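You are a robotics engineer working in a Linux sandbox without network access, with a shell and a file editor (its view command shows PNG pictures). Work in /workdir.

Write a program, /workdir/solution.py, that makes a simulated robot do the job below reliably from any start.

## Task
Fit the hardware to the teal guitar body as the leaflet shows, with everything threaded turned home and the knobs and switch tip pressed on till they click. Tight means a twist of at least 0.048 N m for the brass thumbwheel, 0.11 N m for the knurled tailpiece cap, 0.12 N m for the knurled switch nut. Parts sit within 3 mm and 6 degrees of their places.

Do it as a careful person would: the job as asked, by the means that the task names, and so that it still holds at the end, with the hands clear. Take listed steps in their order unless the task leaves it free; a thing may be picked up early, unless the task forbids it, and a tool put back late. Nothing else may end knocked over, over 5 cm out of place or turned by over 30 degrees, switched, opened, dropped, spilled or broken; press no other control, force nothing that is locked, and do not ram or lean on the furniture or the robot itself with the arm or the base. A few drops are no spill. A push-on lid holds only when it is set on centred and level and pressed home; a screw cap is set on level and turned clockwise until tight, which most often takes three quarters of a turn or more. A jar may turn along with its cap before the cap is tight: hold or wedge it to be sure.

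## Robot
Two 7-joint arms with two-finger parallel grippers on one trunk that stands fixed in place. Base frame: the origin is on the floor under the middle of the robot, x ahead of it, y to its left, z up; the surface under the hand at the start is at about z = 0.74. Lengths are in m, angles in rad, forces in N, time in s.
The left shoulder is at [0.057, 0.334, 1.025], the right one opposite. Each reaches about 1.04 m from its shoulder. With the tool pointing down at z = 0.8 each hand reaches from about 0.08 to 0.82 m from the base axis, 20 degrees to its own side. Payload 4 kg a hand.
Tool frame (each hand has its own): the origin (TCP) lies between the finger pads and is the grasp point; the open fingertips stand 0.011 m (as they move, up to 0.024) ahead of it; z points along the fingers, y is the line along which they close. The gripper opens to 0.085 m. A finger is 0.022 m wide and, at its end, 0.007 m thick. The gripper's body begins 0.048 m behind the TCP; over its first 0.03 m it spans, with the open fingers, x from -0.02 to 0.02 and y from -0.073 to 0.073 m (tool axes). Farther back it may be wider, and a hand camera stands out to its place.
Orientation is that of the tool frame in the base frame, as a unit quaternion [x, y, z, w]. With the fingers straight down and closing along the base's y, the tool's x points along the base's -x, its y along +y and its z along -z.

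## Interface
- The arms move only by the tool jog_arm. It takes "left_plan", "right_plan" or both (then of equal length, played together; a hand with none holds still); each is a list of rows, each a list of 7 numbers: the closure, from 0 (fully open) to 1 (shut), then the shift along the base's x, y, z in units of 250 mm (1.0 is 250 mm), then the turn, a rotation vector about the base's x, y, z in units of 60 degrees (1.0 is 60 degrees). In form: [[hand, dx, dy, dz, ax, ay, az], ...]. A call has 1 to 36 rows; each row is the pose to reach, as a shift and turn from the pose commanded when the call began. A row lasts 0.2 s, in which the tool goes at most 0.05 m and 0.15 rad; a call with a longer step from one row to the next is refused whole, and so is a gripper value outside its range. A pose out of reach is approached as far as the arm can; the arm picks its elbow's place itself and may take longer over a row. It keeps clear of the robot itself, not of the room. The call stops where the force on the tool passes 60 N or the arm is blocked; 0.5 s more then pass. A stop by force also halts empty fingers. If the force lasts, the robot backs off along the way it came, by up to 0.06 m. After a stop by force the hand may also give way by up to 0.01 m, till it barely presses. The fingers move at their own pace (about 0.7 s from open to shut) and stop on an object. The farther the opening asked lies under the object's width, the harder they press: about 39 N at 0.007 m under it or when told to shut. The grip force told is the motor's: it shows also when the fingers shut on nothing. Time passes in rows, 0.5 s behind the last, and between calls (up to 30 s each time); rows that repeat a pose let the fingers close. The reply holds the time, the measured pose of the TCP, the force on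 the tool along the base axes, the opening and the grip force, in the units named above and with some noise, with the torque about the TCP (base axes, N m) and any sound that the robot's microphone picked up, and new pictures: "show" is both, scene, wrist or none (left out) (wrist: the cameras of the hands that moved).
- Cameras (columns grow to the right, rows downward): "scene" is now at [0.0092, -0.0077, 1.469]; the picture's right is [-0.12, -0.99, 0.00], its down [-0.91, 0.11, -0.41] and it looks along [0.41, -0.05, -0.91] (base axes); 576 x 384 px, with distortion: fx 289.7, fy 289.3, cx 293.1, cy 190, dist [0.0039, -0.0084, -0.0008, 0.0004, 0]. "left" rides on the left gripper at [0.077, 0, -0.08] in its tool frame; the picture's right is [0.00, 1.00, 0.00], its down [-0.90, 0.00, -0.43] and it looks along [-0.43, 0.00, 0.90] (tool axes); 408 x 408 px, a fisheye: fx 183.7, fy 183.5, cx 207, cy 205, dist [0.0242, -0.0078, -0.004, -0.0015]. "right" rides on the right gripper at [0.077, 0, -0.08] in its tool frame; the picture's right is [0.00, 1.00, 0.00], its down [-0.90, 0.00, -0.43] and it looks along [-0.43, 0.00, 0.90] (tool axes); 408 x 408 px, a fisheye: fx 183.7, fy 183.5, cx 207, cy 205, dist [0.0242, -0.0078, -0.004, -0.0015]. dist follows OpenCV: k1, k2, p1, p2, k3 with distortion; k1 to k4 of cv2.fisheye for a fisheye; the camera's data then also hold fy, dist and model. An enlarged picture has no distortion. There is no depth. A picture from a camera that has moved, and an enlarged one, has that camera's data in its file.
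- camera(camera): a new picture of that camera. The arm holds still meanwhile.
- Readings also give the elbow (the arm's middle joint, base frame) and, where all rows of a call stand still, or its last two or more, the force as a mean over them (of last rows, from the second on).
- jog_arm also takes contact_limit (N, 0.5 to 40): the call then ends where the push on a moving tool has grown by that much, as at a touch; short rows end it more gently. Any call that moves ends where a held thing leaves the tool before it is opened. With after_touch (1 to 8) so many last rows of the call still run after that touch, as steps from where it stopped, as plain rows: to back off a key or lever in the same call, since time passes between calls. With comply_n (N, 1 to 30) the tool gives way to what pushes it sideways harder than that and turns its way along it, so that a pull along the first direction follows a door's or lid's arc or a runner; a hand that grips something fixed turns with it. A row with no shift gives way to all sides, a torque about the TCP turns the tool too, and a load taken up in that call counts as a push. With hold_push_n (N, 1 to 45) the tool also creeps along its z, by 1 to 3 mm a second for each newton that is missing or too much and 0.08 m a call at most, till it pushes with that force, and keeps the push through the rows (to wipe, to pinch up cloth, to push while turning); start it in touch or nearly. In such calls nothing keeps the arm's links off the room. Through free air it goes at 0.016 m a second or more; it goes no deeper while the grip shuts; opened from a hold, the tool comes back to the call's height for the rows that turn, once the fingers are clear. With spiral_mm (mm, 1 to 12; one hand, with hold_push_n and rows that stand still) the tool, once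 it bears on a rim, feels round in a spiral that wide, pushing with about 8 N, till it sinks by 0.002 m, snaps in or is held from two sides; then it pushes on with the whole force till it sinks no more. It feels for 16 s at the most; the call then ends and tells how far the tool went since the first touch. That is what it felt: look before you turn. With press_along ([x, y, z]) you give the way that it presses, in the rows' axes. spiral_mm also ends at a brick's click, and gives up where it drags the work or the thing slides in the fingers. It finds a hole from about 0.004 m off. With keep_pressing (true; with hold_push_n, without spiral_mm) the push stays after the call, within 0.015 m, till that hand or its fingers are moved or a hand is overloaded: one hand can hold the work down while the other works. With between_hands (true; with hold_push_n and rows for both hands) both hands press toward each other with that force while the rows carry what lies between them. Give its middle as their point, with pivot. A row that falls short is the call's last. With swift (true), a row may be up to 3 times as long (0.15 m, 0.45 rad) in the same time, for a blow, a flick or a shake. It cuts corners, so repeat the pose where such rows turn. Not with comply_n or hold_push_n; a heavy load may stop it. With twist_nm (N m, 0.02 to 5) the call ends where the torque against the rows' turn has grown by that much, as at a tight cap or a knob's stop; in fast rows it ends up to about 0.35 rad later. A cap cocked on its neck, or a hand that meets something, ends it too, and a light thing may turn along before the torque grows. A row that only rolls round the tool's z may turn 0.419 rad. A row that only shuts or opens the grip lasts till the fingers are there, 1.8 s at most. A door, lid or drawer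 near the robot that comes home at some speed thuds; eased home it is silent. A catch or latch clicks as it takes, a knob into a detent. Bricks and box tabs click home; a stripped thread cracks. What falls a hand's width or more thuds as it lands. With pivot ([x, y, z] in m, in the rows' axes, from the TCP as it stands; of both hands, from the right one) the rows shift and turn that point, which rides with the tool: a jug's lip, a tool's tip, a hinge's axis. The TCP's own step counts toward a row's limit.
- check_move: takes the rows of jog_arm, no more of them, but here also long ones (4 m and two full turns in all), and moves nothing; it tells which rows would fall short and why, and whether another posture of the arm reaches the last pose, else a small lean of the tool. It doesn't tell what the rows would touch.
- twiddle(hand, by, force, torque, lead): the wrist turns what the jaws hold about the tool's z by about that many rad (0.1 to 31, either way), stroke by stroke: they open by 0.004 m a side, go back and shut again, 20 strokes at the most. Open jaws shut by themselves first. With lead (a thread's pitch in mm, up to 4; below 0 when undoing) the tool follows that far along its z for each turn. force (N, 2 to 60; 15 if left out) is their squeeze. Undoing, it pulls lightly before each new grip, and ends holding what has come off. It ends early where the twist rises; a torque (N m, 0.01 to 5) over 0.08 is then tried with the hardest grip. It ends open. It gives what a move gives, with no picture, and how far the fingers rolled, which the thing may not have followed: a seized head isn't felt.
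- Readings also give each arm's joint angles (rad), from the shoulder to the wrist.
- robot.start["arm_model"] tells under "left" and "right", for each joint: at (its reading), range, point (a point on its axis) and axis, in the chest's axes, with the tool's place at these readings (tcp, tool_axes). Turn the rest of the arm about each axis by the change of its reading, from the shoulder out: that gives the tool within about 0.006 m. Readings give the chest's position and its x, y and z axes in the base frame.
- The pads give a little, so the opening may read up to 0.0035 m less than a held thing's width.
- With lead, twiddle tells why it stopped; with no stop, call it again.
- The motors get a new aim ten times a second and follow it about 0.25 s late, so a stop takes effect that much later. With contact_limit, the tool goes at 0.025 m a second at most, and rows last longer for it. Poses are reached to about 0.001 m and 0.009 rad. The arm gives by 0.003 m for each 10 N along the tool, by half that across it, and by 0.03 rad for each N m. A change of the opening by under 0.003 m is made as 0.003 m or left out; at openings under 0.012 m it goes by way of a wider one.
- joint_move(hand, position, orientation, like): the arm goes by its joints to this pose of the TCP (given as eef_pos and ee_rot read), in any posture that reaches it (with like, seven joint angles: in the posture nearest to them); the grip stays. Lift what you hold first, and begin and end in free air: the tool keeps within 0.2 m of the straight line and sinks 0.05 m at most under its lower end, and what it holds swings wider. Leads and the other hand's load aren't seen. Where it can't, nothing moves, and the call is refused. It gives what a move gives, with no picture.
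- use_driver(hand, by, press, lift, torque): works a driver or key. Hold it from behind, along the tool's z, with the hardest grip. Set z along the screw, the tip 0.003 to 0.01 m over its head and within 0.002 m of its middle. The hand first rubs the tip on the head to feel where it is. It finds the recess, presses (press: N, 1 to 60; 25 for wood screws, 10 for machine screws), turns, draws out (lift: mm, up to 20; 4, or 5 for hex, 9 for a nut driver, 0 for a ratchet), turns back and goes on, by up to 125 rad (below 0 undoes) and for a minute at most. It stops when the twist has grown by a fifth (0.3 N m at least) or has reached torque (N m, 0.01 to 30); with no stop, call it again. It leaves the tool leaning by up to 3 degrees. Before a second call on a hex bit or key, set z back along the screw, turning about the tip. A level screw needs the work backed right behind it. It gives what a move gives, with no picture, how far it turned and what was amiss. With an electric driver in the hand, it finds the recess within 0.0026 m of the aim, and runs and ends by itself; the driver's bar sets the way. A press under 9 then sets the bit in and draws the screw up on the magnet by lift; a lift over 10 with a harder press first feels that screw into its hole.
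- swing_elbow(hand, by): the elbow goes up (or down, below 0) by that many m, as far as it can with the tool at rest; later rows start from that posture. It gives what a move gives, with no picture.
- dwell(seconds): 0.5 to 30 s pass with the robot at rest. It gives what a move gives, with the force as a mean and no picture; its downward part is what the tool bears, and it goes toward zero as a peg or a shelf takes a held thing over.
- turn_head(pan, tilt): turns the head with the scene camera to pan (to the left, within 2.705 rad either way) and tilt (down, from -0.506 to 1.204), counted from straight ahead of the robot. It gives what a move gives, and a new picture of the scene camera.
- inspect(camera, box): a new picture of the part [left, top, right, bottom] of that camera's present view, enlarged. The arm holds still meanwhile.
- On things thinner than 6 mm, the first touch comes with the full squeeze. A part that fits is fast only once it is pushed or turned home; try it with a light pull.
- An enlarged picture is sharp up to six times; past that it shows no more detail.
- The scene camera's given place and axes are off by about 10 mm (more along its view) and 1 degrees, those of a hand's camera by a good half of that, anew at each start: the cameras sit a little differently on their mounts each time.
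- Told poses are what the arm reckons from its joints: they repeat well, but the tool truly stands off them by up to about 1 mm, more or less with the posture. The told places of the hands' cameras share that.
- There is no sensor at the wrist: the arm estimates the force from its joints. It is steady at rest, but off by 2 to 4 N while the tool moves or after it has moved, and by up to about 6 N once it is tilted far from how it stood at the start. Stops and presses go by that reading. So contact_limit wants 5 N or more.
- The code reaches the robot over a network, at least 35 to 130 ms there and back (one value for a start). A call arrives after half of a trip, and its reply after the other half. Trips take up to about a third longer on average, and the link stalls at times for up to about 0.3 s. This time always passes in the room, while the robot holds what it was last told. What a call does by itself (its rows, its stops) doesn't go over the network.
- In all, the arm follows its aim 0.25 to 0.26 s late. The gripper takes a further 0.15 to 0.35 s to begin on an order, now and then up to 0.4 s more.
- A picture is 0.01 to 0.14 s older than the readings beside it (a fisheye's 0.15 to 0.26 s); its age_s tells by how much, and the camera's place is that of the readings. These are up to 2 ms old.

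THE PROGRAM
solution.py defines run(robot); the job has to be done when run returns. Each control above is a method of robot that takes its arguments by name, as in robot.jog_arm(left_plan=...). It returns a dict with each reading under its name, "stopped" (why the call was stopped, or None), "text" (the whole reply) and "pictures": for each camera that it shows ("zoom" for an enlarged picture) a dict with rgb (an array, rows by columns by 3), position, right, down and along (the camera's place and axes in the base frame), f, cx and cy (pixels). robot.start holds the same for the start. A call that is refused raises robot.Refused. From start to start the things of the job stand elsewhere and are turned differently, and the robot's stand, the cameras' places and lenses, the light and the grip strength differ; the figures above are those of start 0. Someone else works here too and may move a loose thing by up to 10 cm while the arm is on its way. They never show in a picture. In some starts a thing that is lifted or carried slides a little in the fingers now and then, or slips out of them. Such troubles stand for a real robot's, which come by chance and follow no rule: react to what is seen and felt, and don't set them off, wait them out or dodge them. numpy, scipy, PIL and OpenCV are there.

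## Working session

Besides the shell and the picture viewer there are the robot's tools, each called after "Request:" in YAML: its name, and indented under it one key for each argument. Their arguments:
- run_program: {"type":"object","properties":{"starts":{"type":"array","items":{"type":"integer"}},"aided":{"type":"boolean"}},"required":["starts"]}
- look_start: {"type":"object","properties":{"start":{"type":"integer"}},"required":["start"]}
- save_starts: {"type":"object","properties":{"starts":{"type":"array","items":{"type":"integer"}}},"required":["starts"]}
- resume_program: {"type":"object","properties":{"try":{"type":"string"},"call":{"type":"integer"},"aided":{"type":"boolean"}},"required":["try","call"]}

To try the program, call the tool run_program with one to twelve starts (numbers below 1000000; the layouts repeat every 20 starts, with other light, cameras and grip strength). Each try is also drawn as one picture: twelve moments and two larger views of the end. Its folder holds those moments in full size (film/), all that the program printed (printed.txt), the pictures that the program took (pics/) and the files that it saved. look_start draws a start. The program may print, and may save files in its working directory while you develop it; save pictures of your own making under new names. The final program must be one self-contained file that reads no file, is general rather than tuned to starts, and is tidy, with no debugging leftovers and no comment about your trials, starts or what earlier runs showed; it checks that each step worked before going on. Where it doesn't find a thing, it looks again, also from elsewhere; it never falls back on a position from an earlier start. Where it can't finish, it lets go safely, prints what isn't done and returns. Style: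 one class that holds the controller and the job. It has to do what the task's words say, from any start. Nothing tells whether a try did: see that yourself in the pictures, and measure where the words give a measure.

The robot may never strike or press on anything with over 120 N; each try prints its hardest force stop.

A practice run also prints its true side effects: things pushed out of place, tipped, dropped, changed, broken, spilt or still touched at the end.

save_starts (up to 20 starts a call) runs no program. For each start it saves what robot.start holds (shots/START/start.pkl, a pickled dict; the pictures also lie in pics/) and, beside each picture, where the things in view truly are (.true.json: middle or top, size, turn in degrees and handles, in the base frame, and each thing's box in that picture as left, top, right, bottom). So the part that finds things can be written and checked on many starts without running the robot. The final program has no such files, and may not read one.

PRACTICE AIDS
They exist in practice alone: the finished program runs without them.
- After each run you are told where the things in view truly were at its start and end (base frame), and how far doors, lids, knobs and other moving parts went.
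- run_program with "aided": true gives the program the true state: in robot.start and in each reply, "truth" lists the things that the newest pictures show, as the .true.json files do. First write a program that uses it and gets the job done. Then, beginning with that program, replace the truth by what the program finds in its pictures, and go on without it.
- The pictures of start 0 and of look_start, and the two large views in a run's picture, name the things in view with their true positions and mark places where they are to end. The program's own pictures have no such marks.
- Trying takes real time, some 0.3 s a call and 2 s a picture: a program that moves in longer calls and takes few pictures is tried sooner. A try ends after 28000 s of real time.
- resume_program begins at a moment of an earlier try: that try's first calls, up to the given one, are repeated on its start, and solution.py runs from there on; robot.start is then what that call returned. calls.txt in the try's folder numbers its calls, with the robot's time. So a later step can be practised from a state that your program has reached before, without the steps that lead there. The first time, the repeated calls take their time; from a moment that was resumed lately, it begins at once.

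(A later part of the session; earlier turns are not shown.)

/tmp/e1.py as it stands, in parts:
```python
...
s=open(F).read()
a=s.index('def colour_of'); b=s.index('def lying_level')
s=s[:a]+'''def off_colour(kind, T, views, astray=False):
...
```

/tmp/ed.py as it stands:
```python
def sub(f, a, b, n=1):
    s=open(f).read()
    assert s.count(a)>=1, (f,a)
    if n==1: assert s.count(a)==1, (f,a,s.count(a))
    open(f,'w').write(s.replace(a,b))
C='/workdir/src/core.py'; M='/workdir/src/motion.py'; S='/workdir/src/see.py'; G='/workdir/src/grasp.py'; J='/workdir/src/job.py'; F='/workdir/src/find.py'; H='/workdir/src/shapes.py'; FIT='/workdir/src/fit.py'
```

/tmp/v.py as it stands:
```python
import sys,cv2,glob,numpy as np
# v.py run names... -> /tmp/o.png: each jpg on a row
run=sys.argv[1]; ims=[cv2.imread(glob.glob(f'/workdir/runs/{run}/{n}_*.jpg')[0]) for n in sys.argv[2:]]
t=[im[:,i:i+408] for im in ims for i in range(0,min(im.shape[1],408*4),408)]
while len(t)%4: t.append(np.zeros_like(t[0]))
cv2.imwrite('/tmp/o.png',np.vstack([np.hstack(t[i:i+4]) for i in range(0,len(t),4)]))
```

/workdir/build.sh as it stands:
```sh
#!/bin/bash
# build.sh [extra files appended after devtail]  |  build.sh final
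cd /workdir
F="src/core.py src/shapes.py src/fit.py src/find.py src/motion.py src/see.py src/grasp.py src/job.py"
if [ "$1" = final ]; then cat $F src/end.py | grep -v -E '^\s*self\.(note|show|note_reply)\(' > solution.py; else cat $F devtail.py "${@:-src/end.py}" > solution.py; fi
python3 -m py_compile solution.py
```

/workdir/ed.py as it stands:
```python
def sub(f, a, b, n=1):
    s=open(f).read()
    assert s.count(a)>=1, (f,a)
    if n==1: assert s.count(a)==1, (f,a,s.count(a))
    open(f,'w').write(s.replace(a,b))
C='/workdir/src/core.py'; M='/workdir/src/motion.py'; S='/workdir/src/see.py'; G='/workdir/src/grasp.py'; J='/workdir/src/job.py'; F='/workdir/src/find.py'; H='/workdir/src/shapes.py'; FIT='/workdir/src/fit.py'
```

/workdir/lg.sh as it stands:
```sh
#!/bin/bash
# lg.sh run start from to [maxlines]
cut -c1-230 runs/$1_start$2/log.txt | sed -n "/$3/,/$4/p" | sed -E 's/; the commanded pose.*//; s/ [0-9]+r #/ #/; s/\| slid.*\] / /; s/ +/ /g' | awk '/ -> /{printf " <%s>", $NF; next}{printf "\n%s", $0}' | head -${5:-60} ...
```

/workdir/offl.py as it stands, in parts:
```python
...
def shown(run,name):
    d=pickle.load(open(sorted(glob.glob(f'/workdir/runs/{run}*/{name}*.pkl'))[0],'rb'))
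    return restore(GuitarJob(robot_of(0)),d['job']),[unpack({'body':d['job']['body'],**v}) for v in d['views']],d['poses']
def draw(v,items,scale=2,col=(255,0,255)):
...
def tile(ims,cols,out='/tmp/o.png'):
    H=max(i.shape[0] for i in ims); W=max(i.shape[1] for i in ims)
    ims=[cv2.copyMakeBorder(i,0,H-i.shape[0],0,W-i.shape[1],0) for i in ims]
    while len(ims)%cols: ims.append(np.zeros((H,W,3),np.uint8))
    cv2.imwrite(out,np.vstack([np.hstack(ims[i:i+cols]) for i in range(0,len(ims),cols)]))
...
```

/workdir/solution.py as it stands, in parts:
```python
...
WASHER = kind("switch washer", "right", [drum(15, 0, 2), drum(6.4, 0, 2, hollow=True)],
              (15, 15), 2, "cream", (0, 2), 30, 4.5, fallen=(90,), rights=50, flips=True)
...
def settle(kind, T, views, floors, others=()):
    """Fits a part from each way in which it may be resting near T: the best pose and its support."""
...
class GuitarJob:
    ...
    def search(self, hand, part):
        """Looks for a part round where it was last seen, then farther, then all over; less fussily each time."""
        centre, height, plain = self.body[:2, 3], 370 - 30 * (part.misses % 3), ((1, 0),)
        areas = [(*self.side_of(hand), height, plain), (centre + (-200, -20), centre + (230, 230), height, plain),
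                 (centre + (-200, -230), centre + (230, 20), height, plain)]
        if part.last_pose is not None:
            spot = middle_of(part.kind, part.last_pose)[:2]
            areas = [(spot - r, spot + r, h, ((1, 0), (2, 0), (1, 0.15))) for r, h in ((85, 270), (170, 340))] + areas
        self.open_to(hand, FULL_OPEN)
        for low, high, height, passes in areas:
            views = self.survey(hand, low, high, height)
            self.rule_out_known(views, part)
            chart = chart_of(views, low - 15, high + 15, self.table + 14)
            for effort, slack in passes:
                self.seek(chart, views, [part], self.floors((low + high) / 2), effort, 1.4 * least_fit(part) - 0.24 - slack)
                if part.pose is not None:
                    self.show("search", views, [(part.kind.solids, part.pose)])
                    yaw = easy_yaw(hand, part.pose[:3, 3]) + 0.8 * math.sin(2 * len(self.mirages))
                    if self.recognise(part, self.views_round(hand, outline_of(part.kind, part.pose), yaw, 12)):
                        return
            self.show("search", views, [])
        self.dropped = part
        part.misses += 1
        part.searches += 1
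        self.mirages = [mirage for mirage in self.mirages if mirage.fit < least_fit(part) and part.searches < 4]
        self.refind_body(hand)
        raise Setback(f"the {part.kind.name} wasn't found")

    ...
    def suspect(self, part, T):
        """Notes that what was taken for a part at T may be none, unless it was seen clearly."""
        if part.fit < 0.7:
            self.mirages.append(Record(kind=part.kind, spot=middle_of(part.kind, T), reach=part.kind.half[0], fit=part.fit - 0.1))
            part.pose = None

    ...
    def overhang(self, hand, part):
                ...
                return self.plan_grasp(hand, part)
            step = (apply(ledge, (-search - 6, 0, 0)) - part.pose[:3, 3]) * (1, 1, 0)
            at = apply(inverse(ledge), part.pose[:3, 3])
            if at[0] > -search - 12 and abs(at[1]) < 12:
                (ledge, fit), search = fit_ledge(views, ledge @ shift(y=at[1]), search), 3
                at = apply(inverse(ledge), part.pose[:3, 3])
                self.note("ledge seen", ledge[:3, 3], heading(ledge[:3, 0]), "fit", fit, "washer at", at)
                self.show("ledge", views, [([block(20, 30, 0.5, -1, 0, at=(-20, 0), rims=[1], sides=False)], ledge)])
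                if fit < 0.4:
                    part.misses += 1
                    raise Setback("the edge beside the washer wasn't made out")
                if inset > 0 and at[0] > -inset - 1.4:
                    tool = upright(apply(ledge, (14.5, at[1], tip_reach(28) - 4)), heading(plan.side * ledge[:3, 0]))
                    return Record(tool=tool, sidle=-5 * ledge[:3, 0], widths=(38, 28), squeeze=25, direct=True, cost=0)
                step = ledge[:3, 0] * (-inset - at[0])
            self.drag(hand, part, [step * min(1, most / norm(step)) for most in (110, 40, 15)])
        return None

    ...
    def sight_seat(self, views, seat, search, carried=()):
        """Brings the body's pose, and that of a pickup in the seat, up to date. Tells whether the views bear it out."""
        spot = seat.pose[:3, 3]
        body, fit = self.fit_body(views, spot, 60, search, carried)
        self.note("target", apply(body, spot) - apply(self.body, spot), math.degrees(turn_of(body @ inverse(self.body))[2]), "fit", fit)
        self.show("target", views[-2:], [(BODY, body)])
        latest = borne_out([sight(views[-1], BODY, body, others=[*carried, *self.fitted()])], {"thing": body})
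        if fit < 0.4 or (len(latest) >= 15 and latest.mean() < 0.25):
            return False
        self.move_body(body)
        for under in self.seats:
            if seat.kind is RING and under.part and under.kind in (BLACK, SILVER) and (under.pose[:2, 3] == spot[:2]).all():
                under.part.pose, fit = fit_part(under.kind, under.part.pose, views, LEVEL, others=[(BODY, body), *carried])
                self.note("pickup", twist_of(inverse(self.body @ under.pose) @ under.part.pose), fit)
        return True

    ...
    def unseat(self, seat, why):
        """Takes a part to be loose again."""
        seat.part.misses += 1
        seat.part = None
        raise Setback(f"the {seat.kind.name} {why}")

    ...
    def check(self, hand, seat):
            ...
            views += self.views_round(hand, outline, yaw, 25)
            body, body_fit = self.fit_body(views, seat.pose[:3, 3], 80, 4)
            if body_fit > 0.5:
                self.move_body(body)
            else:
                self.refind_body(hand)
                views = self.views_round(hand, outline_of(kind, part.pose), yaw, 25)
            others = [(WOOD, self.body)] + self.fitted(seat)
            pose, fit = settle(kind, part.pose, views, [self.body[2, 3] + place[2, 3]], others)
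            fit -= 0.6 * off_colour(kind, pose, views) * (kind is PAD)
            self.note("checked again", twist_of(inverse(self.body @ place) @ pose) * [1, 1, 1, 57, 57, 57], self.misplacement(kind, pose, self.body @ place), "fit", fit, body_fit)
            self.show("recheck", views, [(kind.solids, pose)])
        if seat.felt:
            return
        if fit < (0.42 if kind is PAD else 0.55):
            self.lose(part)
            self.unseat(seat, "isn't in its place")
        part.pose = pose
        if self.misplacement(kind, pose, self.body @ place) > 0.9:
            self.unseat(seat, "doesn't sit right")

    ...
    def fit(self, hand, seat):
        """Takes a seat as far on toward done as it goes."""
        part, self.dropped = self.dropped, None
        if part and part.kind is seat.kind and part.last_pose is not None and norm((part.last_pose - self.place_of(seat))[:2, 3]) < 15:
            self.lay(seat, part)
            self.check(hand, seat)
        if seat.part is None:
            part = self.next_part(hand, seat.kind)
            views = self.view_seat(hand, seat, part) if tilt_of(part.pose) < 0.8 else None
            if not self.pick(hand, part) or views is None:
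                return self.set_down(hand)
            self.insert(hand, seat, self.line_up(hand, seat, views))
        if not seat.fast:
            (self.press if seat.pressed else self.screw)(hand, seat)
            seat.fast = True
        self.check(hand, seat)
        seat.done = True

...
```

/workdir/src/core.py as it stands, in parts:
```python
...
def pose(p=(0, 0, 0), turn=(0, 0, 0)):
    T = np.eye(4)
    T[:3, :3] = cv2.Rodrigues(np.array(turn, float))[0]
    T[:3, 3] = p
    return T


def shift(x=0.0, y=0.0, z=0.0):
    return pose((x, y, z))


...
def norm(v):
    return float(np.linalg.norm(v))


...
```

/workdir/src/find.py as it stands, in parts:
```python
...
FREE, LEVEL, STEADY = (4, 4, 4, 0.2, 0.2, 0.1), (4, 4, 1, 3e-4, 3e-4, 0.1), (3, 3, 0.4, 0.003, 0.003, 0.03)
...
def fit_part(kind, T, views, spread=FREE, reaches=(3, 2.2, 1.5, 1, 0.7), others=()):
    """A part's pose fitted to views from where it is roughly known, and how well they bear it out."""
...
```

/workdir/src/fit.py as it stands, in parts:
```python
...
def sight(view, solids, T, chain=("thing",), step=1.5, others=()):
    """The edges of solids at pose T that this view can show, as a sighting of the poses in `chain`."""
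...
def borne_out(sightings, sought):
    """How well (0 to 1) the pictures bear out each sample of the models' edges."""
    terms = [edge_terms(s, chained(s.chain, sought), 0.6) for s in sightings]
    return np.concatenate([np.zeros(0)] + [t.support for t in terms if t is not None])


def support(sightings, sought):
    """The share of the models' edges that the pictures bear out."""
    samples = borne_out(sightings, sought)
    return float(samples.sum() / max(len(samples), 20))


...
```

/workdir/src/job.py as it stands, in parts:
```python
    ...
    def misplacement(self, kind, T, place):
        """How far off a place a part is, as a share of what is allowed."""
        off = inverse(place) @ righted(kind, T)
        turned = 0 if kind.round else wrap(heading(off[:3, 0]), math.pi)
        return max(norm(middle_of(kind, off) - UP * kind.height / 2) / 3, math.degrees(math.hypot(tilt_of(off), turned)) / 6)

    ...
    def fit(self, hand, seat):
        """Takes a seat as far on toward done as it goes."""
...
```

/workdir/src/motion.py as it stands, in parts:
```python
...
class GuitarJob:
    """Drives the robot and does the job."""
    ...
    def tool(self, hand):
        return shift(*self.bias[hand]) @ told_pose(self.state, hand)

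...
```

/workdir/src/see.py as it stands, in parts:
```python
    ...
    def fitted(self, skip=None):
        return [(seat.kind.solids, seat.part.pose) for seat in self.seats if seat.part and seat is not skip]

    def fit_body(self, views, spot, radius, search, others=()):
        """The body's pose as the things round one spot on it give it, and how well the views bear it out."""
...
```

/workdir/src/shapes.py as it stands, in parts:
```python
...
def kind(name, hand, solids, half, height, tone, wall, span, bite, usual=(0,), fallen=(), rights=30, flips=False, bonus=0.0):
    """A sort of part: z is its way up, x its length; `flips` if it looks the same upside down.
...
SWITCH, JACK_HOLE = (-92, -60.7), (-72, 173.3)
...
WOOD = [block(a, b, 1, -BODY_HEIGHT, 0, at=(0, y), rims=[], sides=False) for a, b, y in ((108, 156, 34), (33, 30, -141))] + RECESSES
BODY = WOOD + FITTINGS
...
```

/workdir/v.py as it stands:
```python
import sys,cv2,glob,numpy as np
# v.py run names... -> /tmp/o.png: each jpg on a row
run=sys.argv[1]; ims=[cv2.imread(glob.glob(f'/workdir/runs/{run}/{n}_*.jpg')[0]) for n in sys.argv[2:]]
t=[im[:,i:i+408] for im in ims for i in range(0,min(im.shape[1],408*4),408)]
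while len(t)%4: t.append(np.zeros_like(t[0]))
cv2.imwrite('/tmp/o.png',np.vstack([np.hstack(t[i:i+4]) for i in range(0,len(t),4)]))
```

```bash
cd /workdir; ./lg.sh 035 43 "body has moved" "RESULT 13" 40; ./lg.sh 035 33 "body has moved" "can't be slid" 14
```

```text
[383s #306] SETBACK the body has moved 
[387s #308] setting down switch washer lean 0.00 tilt 0.70 fall 4.08 yaw, tip 0.26 [-0. 0. -0.] [ 496.24 -304.12 772.69] cost 0.72
[394s #310] touched down -0.41 [0.07, 0.695, 0.019, 1.885, -0.024, 0.564, 0.232] 26.70 [0.6, 2.5, 1.2]
[403s #318] target [ 1.02 -0.59 0.37] 0.06 fit 0.83 <038_target>
[410s #324] examined switch washer [ 512.42 -299.7 748.03] [ 1.18 0.19 -0.31] tilt 0.00 fit 0.92 colour 0.00 <039_examine>
[410s #324] ledge [ 671.49 -298.72 747.35] 0.00 15.59 -1
[422s #331] examined switch washer [ 512.55 -299.8 748.61] [ 0.14 -0.1 0.58] tilt 0.00 fit 0.93 colour 0.00 <040_examine>
[437s #335] dragged [110. 0.79 -0. ] [-0.03 0.17 -0.12] [-3.6, 1.2, 11.4] cost 0.01
[448s #343] examined switch washer [ 612.76 -295.63 748.11] [-9.79 3.37 -0.5 ] tilt 0.00 fit 0.92 colour 0.00 <041_examine>
[457s #346] dragged [46.72 -3.1 0. ] [0.22 0.4 0.66] [-4.9, 1.3, 9.9] cost 0.23
[467s #353] examined switch washer [ 647.51 -295.54 748.78] [-11.98 3.2 0.67] tilt 0.00 fit 0.91 colour 0.00 <042_examine>
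[475s #356] dragged [11.98 -3.2 -0. ] [ 0.13 1.25 -0.1 ] [-2.6, 3.6, 10.0] cost 0.23
[486s #363] examined switch washer [ 656.39 -296.45 748.33] [-3.09 2.29 -0.46] tilt 0.00 fit 0.86 colour 0.00 <043_examine>
[486s #363] ledge seen [ 671.04 -296.43 747.37] 0.00 fit 0.37 washer at [-14.65 -0.01 -0.05] <044_ledge>
[486s #363] SETBACK the edge beside the washer wasn't made out 
[498s #371] target [-0.38 0.11 0.17] 0.03 fit 0.82 <045_target>
[505s #377] examined switch washer [ 656.14 -296.23 748.39] [-0.25 0.22 0.07] tilt 0.00 fit 0.78 colour 0.00 <046_examine>
[505s #377] ledge [ 671.39 -205.39 747.35] 0.00 8.09 1
[512s #383] examined switch washer [ 656.33 -296.24 748.76] [ 0.19 -0.02 0.36] tilt 0.00 fit 0.88 colour 0.00 <047_examine>
[521s #386] dragged [ 3.06 90.84 -0. ] [ 1.78 -1.96 -0.26] [-1.8, -1.1, 8.9] cost 0.01
[528s #393] examined switch washer [ 667.29 -214.63 748.41] [ 7.9 -9.23 -0.35] tilt 0.00 fit 0.18 colour 0.00 <048_examine>
[528s #393] SETBACK the switch washer isn't where it was expected 
[539s #404] found switch washer [ 662.99 -222.58 748.36] tilt 0.00 fit 0.94 effort 1 <049_search>
[548s #410] examined switch washer [ 662.84 -222.6 748.51] [-0.16 -0.02 0.15] tilt 0.00 fit 0.91 colour 0.00 <050_examine>
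[556s #416] target [ 0.06 -0.04 0.01] 0.03 fit 0.82 <051_target>
[563s #422] examined switch washer [ 663.06 -222.89 748.44] [ 0.22 -0.29 -0.07] tilt 0.00 fit 0.88 colour 0.00 <052_examine>
[563s #422] ledge [ 671.42 -236.5 747.35] 0.00 7.72 -1
[572s #428] examined switch washer [ 663.01 -222.75 748.39] [-0.05 0.14 -0.05] tilt 0.00 fit 0.92 colour 0.00 <053_examine>
[581s #431] dragged [ -3.58 -13.76 -0. ] [1.82 2.49 0.41] [0.9, 5.4, 8.7] cost 0.09
[592s #438] examined switch washer [ 659.45 -234.58 748.54] [0.03 1.93 0.16] tilt 0.00 fit 0.89 colour 0.00 <054_examine>
[592s #438] ledge seen [ 671.2 -234.57 747.37] 0.00 fit 0.38 washer at [-11.75 -0. 0.18] <055_ledge>
[592s #438] SETBACK the edge beside the washer wasn't made out 
[603s #446] target [ 0.07 0.1 -0.16] -0.00 fit 0.81 <056_target>
[610s #452] examined switch washer [ 659.24 -234.41 748.8 ] [-0.21 0.18 0.25] tilt 0.00 fit 0.90 colour 0.00 <057_examine>
[610s #452] ledge [ 671.39 -205.39 747.35] 0.00 7.41 1
[617s #458] examined switch washer [ 659.04 -234.47 748.29] [-0.2 -0.07 -0.51] tilt 0.00 fit 0.86 colour 0.00 <058_examine>
[624s #461] dragged [ 0.35 29.07 0. ] [ 2.01 -1.46 0.47] [-1.2, -0.7, 7.7] cost 0.10
[631s #468] examined switch washer [ 663.88 -212.03 748.18] [ 4.49 -6.63 -0.12] tilt 0.00 fit 0.91 colour 0.00 <059_examine>
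[631s #468] ledge seen [ 670.87 -212.02 747.29] 0.00 fit 0.38 washer at [-6.99 0. -0.11] <060_ledge>


[390s #293] SETBACK the body has moved 
[395s #295] setting down switch washer lean 0.00 tilt 0.29 fall 4.82 yaw, tip 0.26 [-0. 0. -0.] [ 585.43 -322.45 770.42] cost 1.23
[396s #296] jog_arm ['stopped in row 3 (right hand): the held thing left the tool
[396s #296] SETBACK the switch washer slipped out of the fingers 
[410s #308] found switch washer [497.45 35.16 782.96] tilt 0.00 fit 0.82 effort 1 <035_search>
[419s #314] examined switch washer [497.26 35.66 782.48] [-0.18 0.49 -0.47] tilt 0.00 fit 0.80 colour 0.00 <036_examine>
[425s #320] target [ 1.08 -1.02 -0.15] 0.15 fit 0.80 <037_target>
[431s #326] examined switch washer [497.43 35.35 782.56] [ 0.16 -0.31 0.07] tilt 0.00 fit 0.89 colour 0.00 <038_examine>
[431s #326] ledge [698.59 -49.87 780.92] 0.26 31.10 1
[438s #332] examined switch washer [497.39 35.21 782.79] [-0.04 -0.14 0.23] tilt 0.00 fit 0.88 colour 0.00 <039_examine>
[449s #335] dragged [ 99.74 -46.38 -0. ] [-1.61 2.31 -1.99] [-5.0, 1.7, 6.7] cost 0.06
[457s #342] examined switch washer [596.27 -10.52 781.9 ] [-0.85 0.65 -0.89] tilt 0.00 fit 0.20 colour 1.00 <040_examine>
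[457s #342] SETBACK the switch washer isn't where it was expected 
```

```bash
cd /workdir; python3 - <<'EOF'
import glob,re
for f in sorted(glob.glob('runs/03[1-5]_start*/log.txt')):
    L=open(f).read().split('\n'); kind=None; inj=False
    for i,l in enumerate(L):
        if '=====' in l: kind=l.split('===== ')[1]; inj=False
        if 'INJECT' in l or 'slipped' in l: inj=True
        if 'checked again' in l and not inj:
            prev=[x for x in L[i-6:i] if 'checked [' in x]
            m=float(l.split(']')[-1].split()[0]); ft=float(l.split('fit')[1].split()[0])
            if m>0.55 or ft<0.6: print(f.split('/')[1],kind,'|',re.sub(' +',' ',prev[-1].split('checked')[1]) if prev else '','|',re.sub(' +',' ',l.split('again')[1]),'|',L[i+2].split('] ')[-1][:50] if 'SETBACK' in L[i+2] else '')
EOF
python3 v.py 035_start39 142 143
```

```text
033_start20 foam pad 0 |  [ 1.47 0.46 -1.23] 0.66 fit 0.99 colour 0.00 |  [ 1.41 -0.28 -0.93 -1.46 0.73 0.3 ] 0.59 fit 0.83 0.71 | 
034_start34 foam pad 0 |  [ 1.31 -0.09 -0.99] 0.70 fit 0.92 colour 0.00 |  [ 1.17 -0.09 -0.19 -0. -0. 3.99] 0.67 fit 0.79 0.86 | 
035_start39 foam pad 1 |  [0.32 1.69 1.41] 0.74 fit 0.84 colour 0.00 |  [ 0.48 -0.59 4.01 4.04 -9.65 -178.31] 1.33 fit 0.74 0.93 | SETBACK the foam pad doesn't sit right 
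```

View /tmp/o.png

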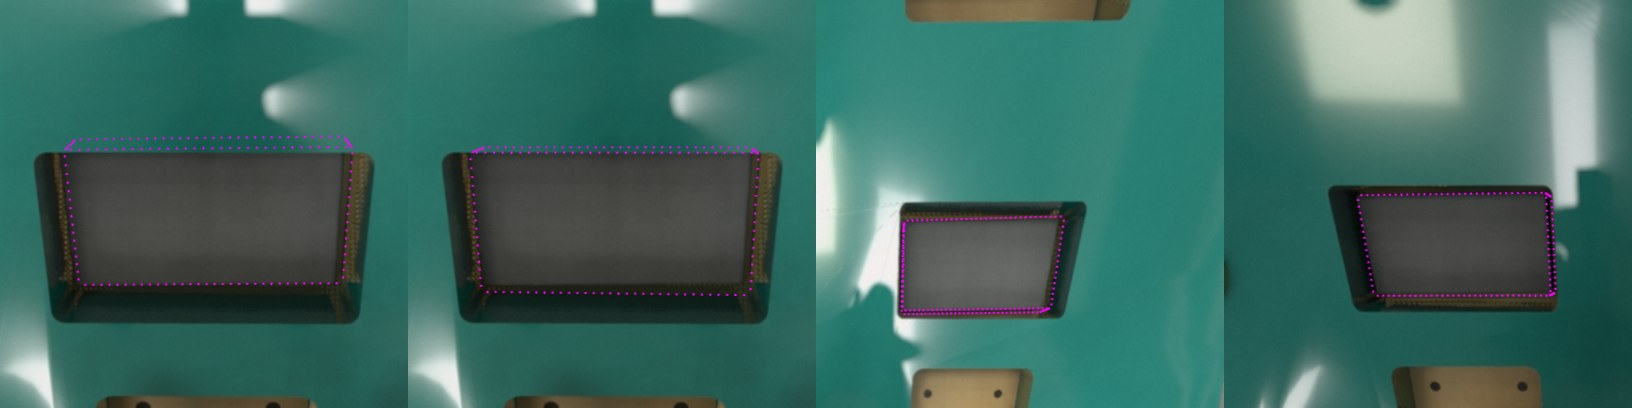

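```bash
cd /workdir; cat > /tmp/t3.py <<'EOF'
exec(open('/workdir/offl.py').read())
GuitarJob.show=lambda *a:None
GuitarJob.note=lambda s,*a:None
import re
for f in sorted(glob.glob('runs/03[345]_start*/*_recheck.pkl')):
    run,name=f.split('/')[1],f.split('/')[2][:3]
    j,views,poses=shown(run,name)
    seats=[s for s in j.seats if s.part and not s.done]
    if not seats: continue
    seat=min(seats,key=lambda s:norm((j.body@s.pose-poses[0])[:3,3])); kind=seat.kind
    place=seat.pose if seat.fast else shift(*seat.pose[:2,3],seat.rest)
    others=[(WOOD,j.body)]+j.fitted(seat)
    P,fl=fit_part(kind,seat.part.pose,views,LEVEL,others=others)
    fs=support([sight(v,kind.solids,poses[0],step=1.2 if kind.round else 2.5,others=others) for v in views],{'thing':poses[0]})
    if fl>0.42: print(run,name,kind.name,'level %.2f mis %.2f | settle %.2f mis %.2f'%(fl,j.misplacement(kind,P,j.body@place),fs,j.misplacement(kind,poses[0],j.body@place)))
EOF
python3 /tmp/t3.py > /tmp/t3.out; awk '{if($NF>0.6||$(NF-5)>0.6||$(NF-7)<0.65)print}' /tmp/t3.out; wc -l /tmp/t3.out
```

```text
1 /tmp/t3.outTraceback (most recent call last):
  File "/tmp/t3.py", line 7, in <module>
    j,views,poses=shown(run,name)
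                  ~~~~~^^^^^^^^^^
  File "<string>", line 23, in shown
  File "/tmp/lib_14581.py", line 1080, in __init__
    self.seats = leaflet_steps()
                 ~~~~~~~~~~~~~^^
  File "/tmp/lib_14581.py", line 416, in leaflet_steps
    return ([seat(PAD, at, -CAVITY_DEPTH, 0) for at in (BRIDGE_CAVITY, NECK_CAVITY)]
             ~~~~^^^^^^^^^^^^^^^^^^^^^^^^^^^
TypeError: 'Record' object is not callable
```

```bash
cd /workdir; cat > /tmp/t4.py <<'EOF'
exec(open('/workdir/offl.py').read())
import re
ims=[]
for s in (33,37,40,41,43):
    L=open(f'runs/035_start{s}/log.txt').read().split('\n')
    i=[k for k,l in enumerate(L) if 'body has moved' in l][0]; name=L[i-1].split('-> ')[1][:3]
    j,views,poses=shown(f'035_start{s}',name); p=j.held['right']; c=[(p.kind.solids,views[-1].tool@p.in_hand)]
    b=borne_out([sight(views[-1],BODY,poses[0],others=[*c,*j.fitted()])],{'thing':poses[0]})
    print(s,len(b),b.mean().round(2),L[i-2][-60:],j.fit_body(views[-1:],np.array(SWITCH),60,2,c)[1])
    ims.append(draw(views[-1],[(BODY,poses[0])],1))
tile(ims,5)
out={}
for run in ('032_start60','032_start61','032_start62','032_start63'):
  for f in sorted(glob.glob(f'runs/{run}/*_target.pkl')):
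    j,views,poses=shown(run,f.split('/')[-1][:3])
    for h,p in j.held.items():
        if p:
            c=[(p.kind.solids,views[-1].tool@p.in_hand)]
            b=borne_out([sight(views[-1],BODY,poses[0],others=[*c,*j.fitted()])],{'thing':poses[0]})
            out.setdefault(p.kind.name,[]).append(f'{len(b)}:{b.mean():.2f}')
for k,v in out.items(): print(k,*v)
EOF
python3 /tmp/t4.py
```

```text
33 85 0.24 [390s 705r #293] target [-0.11 -0.02  0.19] -0.02 fit 0.57 0.4369321362271387
37 70 0.16 [438s 694r #354] target [ 0.04  0.01 -0.04] 0.09 fit 0.66 0.3006041779918075
40 62 0.19 [380s 702r #292] target [-0.08 -0.02  0.13] -0.04 fit 0.69 0.3443500384495004
41 81 0.2 [381s 733r #293] target [-0.2  -0.02  0.36] -0.00 fit 0.65 0.41147820964702864
43 79 0.24 [383s 711r #306] target [ 0.   -0.01  0.  ] 0.02 fit 0.67 0.37480076477594215
foam pad 58:0.99 60:0.79 60:0.90 56:0.98 53:0.98 60:0.95 226:0.79 69:0.95
black pickup 113:0.85 80:0.86 66:0.84 92:0.87
silver pickup 150:0.83 175:0.82 103:0.88 176:0.81
pickup ring 190:0.56 119:0.72 179:0.62 194:0.68 136:0.62 32:0.86 201:0.70 152:0.76
thumbwheel 39:0.91 40:0.82 39:0.90 42:0.86 36:0.89 45:0.84 39:0.88 41:0.89
tailpiece 70:0.77 135:0.74 110:0.79 127:0.63
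saddle bridge 41:0.77 53:0.74 47:0.79 55:0.78
tailpiece cap 16:0.90 51:0.76 25:0.86 22:0.86 19:0.88 43:0.73 18:0.84 23:0.89
jack plate 27:0.94 27:0.96 26:0.96 26:0.97
switch washer 93:0.77 86:0.67 79:0.60 70:0.81
switch nut 88:0.78 103:0.58 79:0.85 85:0.84
amber knob 12:0.75 16:0.92 25:0.88 13:0.94 11:0.93 10:0.86 11:0.88 11:0.89
black knob 17:0.93 12:0.85 12:0.91 12:0.96 12:0.91 11:0.97 13:0.94 11:0.94
switch tip 81:0.69 93:0.59 93:0.70 92:0.65
```

```bash
cd /workdir; sed -i 's/\bseat=min/st=min/; s/kind=seat.kind/kind=st.kind/; s/seat\.pose/st.pose/g; s/seat\.fast/st.fast/; s/seat\.rest/st.rest/; s/fitted(seat)/fitted(st)/; s/seat\.part/st.part/' /tmp/t3.py; python3 /tmp/t3.py > /tmp/t3.out; awk '{if($NF>0.6||$(NF-5)>0.6||$(NF-7)<0.65)print}' /tmp/t3.out; wc -l /tmp/t3.out
```

```text
033_start20 013 foam pad level 0.63 mis 0.90 | settle 0.61 mis 0.91
033_start22 053 pickup ring level 0.84 mis 0.64 | settle 0.85 mis 0.64
033_start23 006 foam pad level 0.51 mis 0.36 | settle 0.37 mis 0.38
033_start24 018 foam pad level 0.61 mis 0.21 | settle 0.65 mis 0.21
034_start34 009 foam pad level 0.79 mis 0.68 | settle 0.76 mis 0.67
034_start43 006 foam pad level 0.54 mis 0.70 | settle 0.43 mis 0.43
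035_start39 143 foam pad level 0.70 mis 0.50 | settle 0.67 mis 1.33
28 /tmp/t3.out
```

View /tmp/o.png

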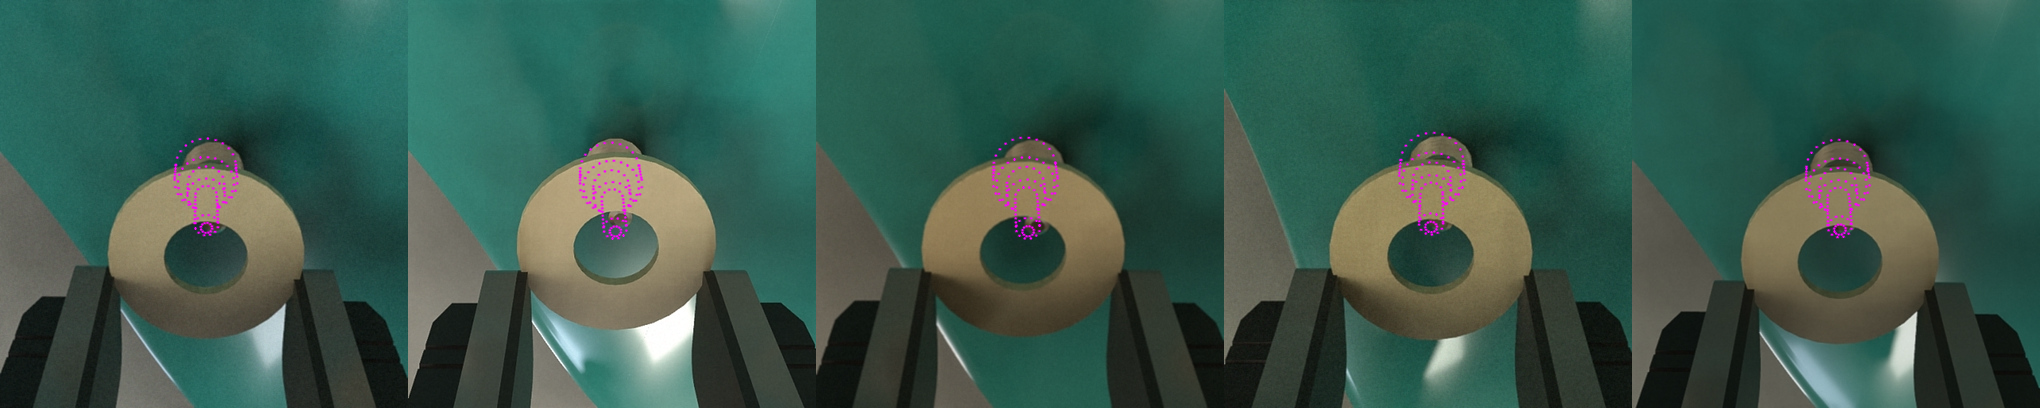

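```bash
cd /workdir; cat > /tmp/e2.py <<'EOF'
exec(open('/workdir/ed.py').read())
sub(J,'''        if fit < 0.4 or (len(latest) >= 15 and latest.mean() < 0.25):
''','''        if fit < 0.4 or (len(latest) >= 15 and latest.mean() < 0.25 and seat.kind is not WASHER):
''')
sub(G,'''                if fit < 0.4:
                    part.misses''','''                if inset > 0 and fit < 0.4:
                    part.misses''')
sub(J,'''            pose, fit = settle(kind, part.pose, views, [self.body[2, 3] + place[2, 3]], others)
''','''            pose, fit = max(fit_part(kind, part.pose, views, LEVEL, others=others),
                            settle(kind, part.pose, views, [self.body[2, 3] + place[2, 3]], others),
                            key=lambda found: found[1] - 0.1 * (self.misplacement(kind, found[0], self.body @ place) > 0.9))
''')
sub(J,'''            self.unseat(seat, "doesn't sit right")''','''            part.last_pose = pose
            self.unseat(seat, "doesn't sit right")''')
sub(G,'''        part.misses += 1
        self.suspect(part, part.pose)
''','''        self.dropped = part
        part.misses += 1
        self.suspect(part, part.pose)
''')
sub(J,'''        """Takes a seat as far on toward done as it goes."""''','''        """Takes a seat as far on toward done as it goes. A part that was lost near it may have fallen into place."""''')
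EOF
python3 /tmp/e2.py; mkdir -p old/src_035; cp src/* old/src_035/; ./build.sh final; python3 -m pyflakes solution.py 2>&1 | head; python3 - <<'EOF'
import ast,re
src=open('/workdir/solution.py').read(); t=ast.parse(src)
# unused locals / params / functions
for f in ast.walk(t):
    if isinstance(f,ast.FunctionDef):
        st={n.id for n in ast.walk(f) if isinstance(n,ast.Name) and isinstance(n.ctx,ast.Store)}|{a.arg for a in f.args.args}
        ld={n.id for n in ast.walk(f) if isinstance(n,ast.Name) and isinstance(n.ctx,ast.Load)}
        u=st-ld-{'_','self'}
        if u: print('unused',f.name,u)
        if len(re.findall(r'\b'+f.name+r'\b',src))<2: print('uncalled',f.name)
for n in t.body:
    if isinstance(n,ast.Assign):
        for x in ast.walk(n):
            if isinstance(x,ast.Name) and isinstance(x.ctx,ast.Store) and len(re.findall(r'\b'+x.id+r'\b',src))<2: print('const',x.id)
print(len(src.split('\n')),max(map(len,src.split('\n'))),[l for l in src.split('\n') if re.search(r'note|show\(|traceback|open\(',l)])
print(re.findall(r'\n\n\n\n+',src))
EOF
grep -n "#" solution.py | cut -c1-150 | head -40
```

```text
python3.13: No module named pyflakes
2177 168 []
['\n\n\n\n\n']
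14:# ---------------------------------------------------------------- poses (4x4, mm and rad)
80:# ---------------------------------------------------------------- solids and their edges
182:# ---------------------------------------------------------------- pictures
246:# ---------------------------------------------------------------- what the things look like (mm)
313:# The body's frame lies in its face: x across, y toward the tail.
427:# ---------------------------------------------------------------- fitting models to pictures
428:#
429:# A sighting holds a view, edge samples of a model, and the chain of poses that carries the samples into the
430:# camera's frame. A link of the chain is a fixed pose or the name of one that is sought.
597:# ---------------------------------------------------------------- searching the bench
598:#
599:# A chart lays pictures from several places flat on the bench. An edge at some height falls on the same spot
600:# from all of them only in the chart's layer for that height.
907:# ---------------------------------------------------------------- the arms and their holds
1084:    # ------------------------------------------------------------ moving
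1182:    # ------------------------------------------------------------ keeping clear
1296:    # ------------------------------------------------------------ looking
1573:    # ------------------------------------------------------------ picking up and setting down
1848:    # ------------------------------------------------------------ setting in place
1978:    # ------------------------------------------------------------ making fast
2081:    # ------------------------------------------------------------ the job
```

```bash
cd /workdir; python3 - <<'EOF'
s=open('/workdir/src/fit.py').read().rstrip('\n')+'\n'; open('/workdir/src/fit.py','w').write(s)
EOF
for s in 32 33; do echo "== $s"; sed -n '/RESULT inverted/,$p' runs/035_start$s/log.txt | grep -E "examined|found|hover|gripped|setting down|SETBACK" | grep -v "\->\|out of time" | sed -E 's/ [0-9]+r #[0-9]+//; s/silver pickup//; s/yaw, tip.*(cost)/\1/; s/ +/ /g; s/colour 0.00//' | cut -c1-120 | head -48; done
```

```text
== 32
[1311s] SETBACK injected inversion 
[1325s] examined [ 638.97 -334.99 758.9 ] [-1.78 3.54 2.52] tilt 178.43 fit 0.62 
[1335s] hover [-1.09 -0.83 0.58] fit 0.75 cost 30.27 (79.6, 69.6) False depth 14.96
[1339s] gripped 70.40 41.80 short -0.59 [-0.23 0.35 0.06 0.03 -0.15 0.16]
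[1340s] setting down lean 64.17 tilt 91.68 fall 0.00 cost 5.76
[1370s] examined [ 667.61 -311.38 764.37] [-1.88 -2.65 -0.57] tilt 90.00 fit 0.71 
[1377s] hover [-0.34 0.13 -0.35] fit 0.79 cost 14.43 (37.7, 27.7) False depth 7.80
[1380s] gripped 28.20 41.30 short 0.09 [-0.11 -0.27 -0.19 0.3 0.19 -0.19]
[1381s] setting down lean 54.43 tilt 35.57 fall 0.00 cost 1.07
[1409s] examined [ 649.6 -322.21 758.5 ] [-0.2 7.49 -1.65] tilt 180.00 fit 0.45 
[1409s] SETBACK the isn't where it was expected 
[1425s] found [ 649.45 -317.05 758.88] tilt 180.00 fit 0.66 effort 1
[1441s] examined [ 649.49 -317.1 758.65] [ 0.04 -0.04 -0.23] tilt 178.59 fit 0.69 
[1452s] examined [ 648.51 -317.44 756.8 ] [-0.97 -0.34 -1.85] tilt 175.15 fit 0.66 
[1461s] hover [ 0.19 -1.6 0.32] fit 0.32 cost 30.53 (79.6, 69.6) False depth 14.96
[1461s] SETBACK the has moved 
[1477s] examined [ 650.36 -318.39 758.29] [ 1.84 -0.95 1.49] tilt 173.94 fit 0.61 
[1485s] hover [-0.92 1.02 0.36] fit 0.44 cost 30.53 (79.6, 69.6) False depth 14.96
[1485s] SETBACK the has moved 
[1498s] examined [ 649.49 -317.41 758.59] [-0.87 0.97 0.3 ] tilt 179.05 fit 0.68 
[1508s] hover [-0.22 0.08 0.92] fit 0.71 cost 30.95 (79.6, 69.6) False depth 12.15
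[1512s] gripped 70.10 41.20 short -0.17 [-0.19 -0.1 -0.13 -0.15 0.15 -0.06]
[1513s] setting down lean 68.18 tilt 99.97 fall 0.00 cost 7.52
[1546s] examined [ 666.08 -331.36 762.42] [-4.22 -2.56 -2.52] tilt 87.35 fit 0.79 
[1553s] hover [-0.44 0.79 -0.73] fit 0.63 cost 14.52 (37.7, 27.7) False depth 7.80
[1553s] SETBACK the lies the other way round 
[1568s] examined [ 664.55 -331.44 764.92] [-1.1 -0.87 3.23] tilt 90.00 fit 0.65 
[1575s] hover [ 0.29 -0.25 0.18] fit 0.77 cost 14.63 (37.7, 27.7) False depth 7.80
[1578s] gripped 28.50 41.60 short 0.20 [ 0.02 0.49 -0.22 -0.14 0.05 0.1 ]
[1579s] setting down lean 54.43 tilt 35.57 fall 0.00 cost 1.10
[1619s] examined [ 640.79 -334.97 759.33] [-9.35 -6.37 -0.82] tilt 180.00 fit 0.68 
[1628s] hover [-1.12 -0.31 -0.31] fit 0.79 cost 30.47 (79.6, 69.6) False depth 11.73
[1632s] gripped 70.10 41.40 short -0.59 [-0.1 -0.39 0.46 -0.03 -0.04 0.05]
[1633s] setting down lean 68.18 tilt 99.78 fall 0.00 cost 7.49
[1671s] examined [ 664.25 -331.77 764.71] [-5.7 -3.37 -0.24] tilt 90.00 fit 0.72 
[1684s] hover [-0.03 0.25 0.07] fit 0.76 cost 14.63 (37.7, 27.7) False depth 7.80
[1686s] gripped 28.50 41.40 short -0.11 [ 0.19 -0.29 -0.2 -0.13 0.05 0.08]
[1688s] setting down lean 54.43 tilt 35.57 fall 0.00 cost 1.10
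[1730s] examined [ 639.53 -335.09 759.15] [-10.54 -6.02 -1. ] tilt 180.00 fit 0.75 
[1740s] hover [-0.71 -0.27 0.04] fit 0.77 cost 30.47 (79.6, 69.6) False depth 11.73
[1744s] gripped 70.40 41.40 short 0.03 [ 0.17 -0.21 -0.53 -0.07 -0.07 -0.1 ]
[1744s] setting down lean 68.18 tilt 99.75 fall 0.00 cost 7.49
[1778s] examined [ 665.53 -332.03 764.55] [-4.57 -3.17 -0.39] tilt 90.00 fit 0.73 
[1788s] hover [-0.2 -0.05 -0.48] fit 0.84 cost 14.64 (37.7, 27.7) False depth 7.80
[1791s] gripped 28.50 41.30 short -0.51 [-0.2 -0.12 0.41 -0.29 0.01 0.29]
[1792s] setting down lean 54.43 tilt 35.57 fall 0.00 cost 1.10
[1832s] examined [ 639.3 -333.98 759.06] [-10.55 -4.92 -1.09] tilt 180.00 fit 0.68 
[1841s] hover [-1.15 -0.71 -0.05] fit 0.76 cost 30.47 (79.6, 69.6) False depth 11.73
== 33
[1268s] SETBACK injected inversion 
[1284s] examined [ 565.92 -228.43 755.8 ] [ 0.15 1.22 -2.36] tilt 179.47 fit 0.62 
[1293s] hover [ 0.04 -0.23 0.18] fit 0.23 cost 30.47 (79.6, 69.6) False depth 14.96
[1293s] SETBACK the has moved 
[1307s] examined [ 565.75 -229.24 757.54] [-0.18 -0.81 1.74] tilt 179.10 fit 0.67 
[1318s] hover [-0.94 2.01 0.91] fit 0.80 cost 30.56 (79.6, 69.6) False depth 14.96
[1322s] gripped 70.00 22.70 short -0.67 [ 0.01 0.34 0.42 0.25 -0.19 0.06]
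[1323s] setting down lean 64.17 tilt 91.64 fall 0.00 cost 3.96
[1327s] SETBACK the slipped out of the fingers 
[1342s] found [ 586.17 -183.25 762.61] tilt 90.00 fit 0.57 effort 1
[1378s] examined [ 586.22 -183.16 760.42] [ 0.05 0.09 -2.2 ] tilt 90.40 fit 0.66 
[1388s] examined [ 586.09 -182.55 763.36] [-0.14 0.61 2.95] tilt 90.00 fit 0.59 
[1395s] hover [-0.07 -0.68 0.39] fit 0.88 cost 14.43 (37.7, 27.7) False depth 7.80
[1398s] gripped 28.00 22.50 short -1.06 [-0.63 0.07 0.46 0.03 0.4 -0.15]
[1399s] setting down lean 54.43 tilt 35.57 fall 0.00 cost -1.68
[1438s] examined [ 553.69 -228.57 757.88] [ -6.53 -10.48 -1.2 ] tilt 180.00 fit 0.52 
[1438s] SETBACK the isn't where it was expected 
[1455s] found [ 554.19 -229.3 758.47] tilt 180.00 fit 0.52 effort 1
[1467s] examined [ 553.59 -229.73 758.41] [-0.61 -0.43 -0.06] tilt 174.52 fit 0.66 
[1476s] examined [ 553.76 -229.95 757.39] [ 0.17 -0.23 -1.02] tilt 173.55 fit 0.68 
[1482s] hover [-0.51 -1.4 0.42] fit 0.41 cost 30.48 (79.6, 69.6) False depth 14.96
[1486s] gripped 70.00 22.40 short 0.49 [ 0.18 0.34 -0.6 -0.12 -0.23 -0.23]
[1487s] setting down lean 64.17 tilt 91.60 fall 0.00 cost 3.96
[1492s] SETBACK the slipped out of the fingers 
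[1510s] found [ 552.36 -190.69 758.34] tilt 180.00 fit 0.52 effort 1
[1523s] examined [ 552.64 -190.59 756.49] [ 0.28 0.1 -1.85] tilt 177.52 fit 0.67 
[1532s] examined [ 552.25 -190.93 758.3 ] [-0.38 -0.34 1.81] tilt 180.00 fit 0.57 
[1538s] hover [ 0.14 -2.06 0.42] fit 0.89 cost 30.41 (79.6, 69.6) False depth 14.96
[1543s] gripped 70.00 22.90 short -0.51 [ 0.45 0.06 -0.08 -0.03 -0. 0.03]
[1544s] setting down lean 64.17 tilt 91.83 fall 0.00 cost 1.52
```

```bash
cd /workdir; grep -E "^\[(1325|1335|1370|1377|1409|1461|1546|1553|1575|1619|1628)s" runs/035_start32/log.txt | grep -e "->" | awk '{print $1,$NF}' | tr '\n' ' '; N=$(grep -E "^\[(1325|1335|1370|1377|1441|1461|1546|1553|1575|1619|1628)s" runs/035_start32/log.txt | grep -e "->" | awk '{print substr($NF,1,3)}'); python3 v.py 035_start32 $N
```

```text
[1325s 117_examine [1335s 118_hover [1370s 119_examine [1377s 120_hover [1409s 122_examine [1461s 126_hover [1546s 131_examine [1553s 132_hover [1575s 134_hover [1619s 136_examine [1628s 137_hover 
```

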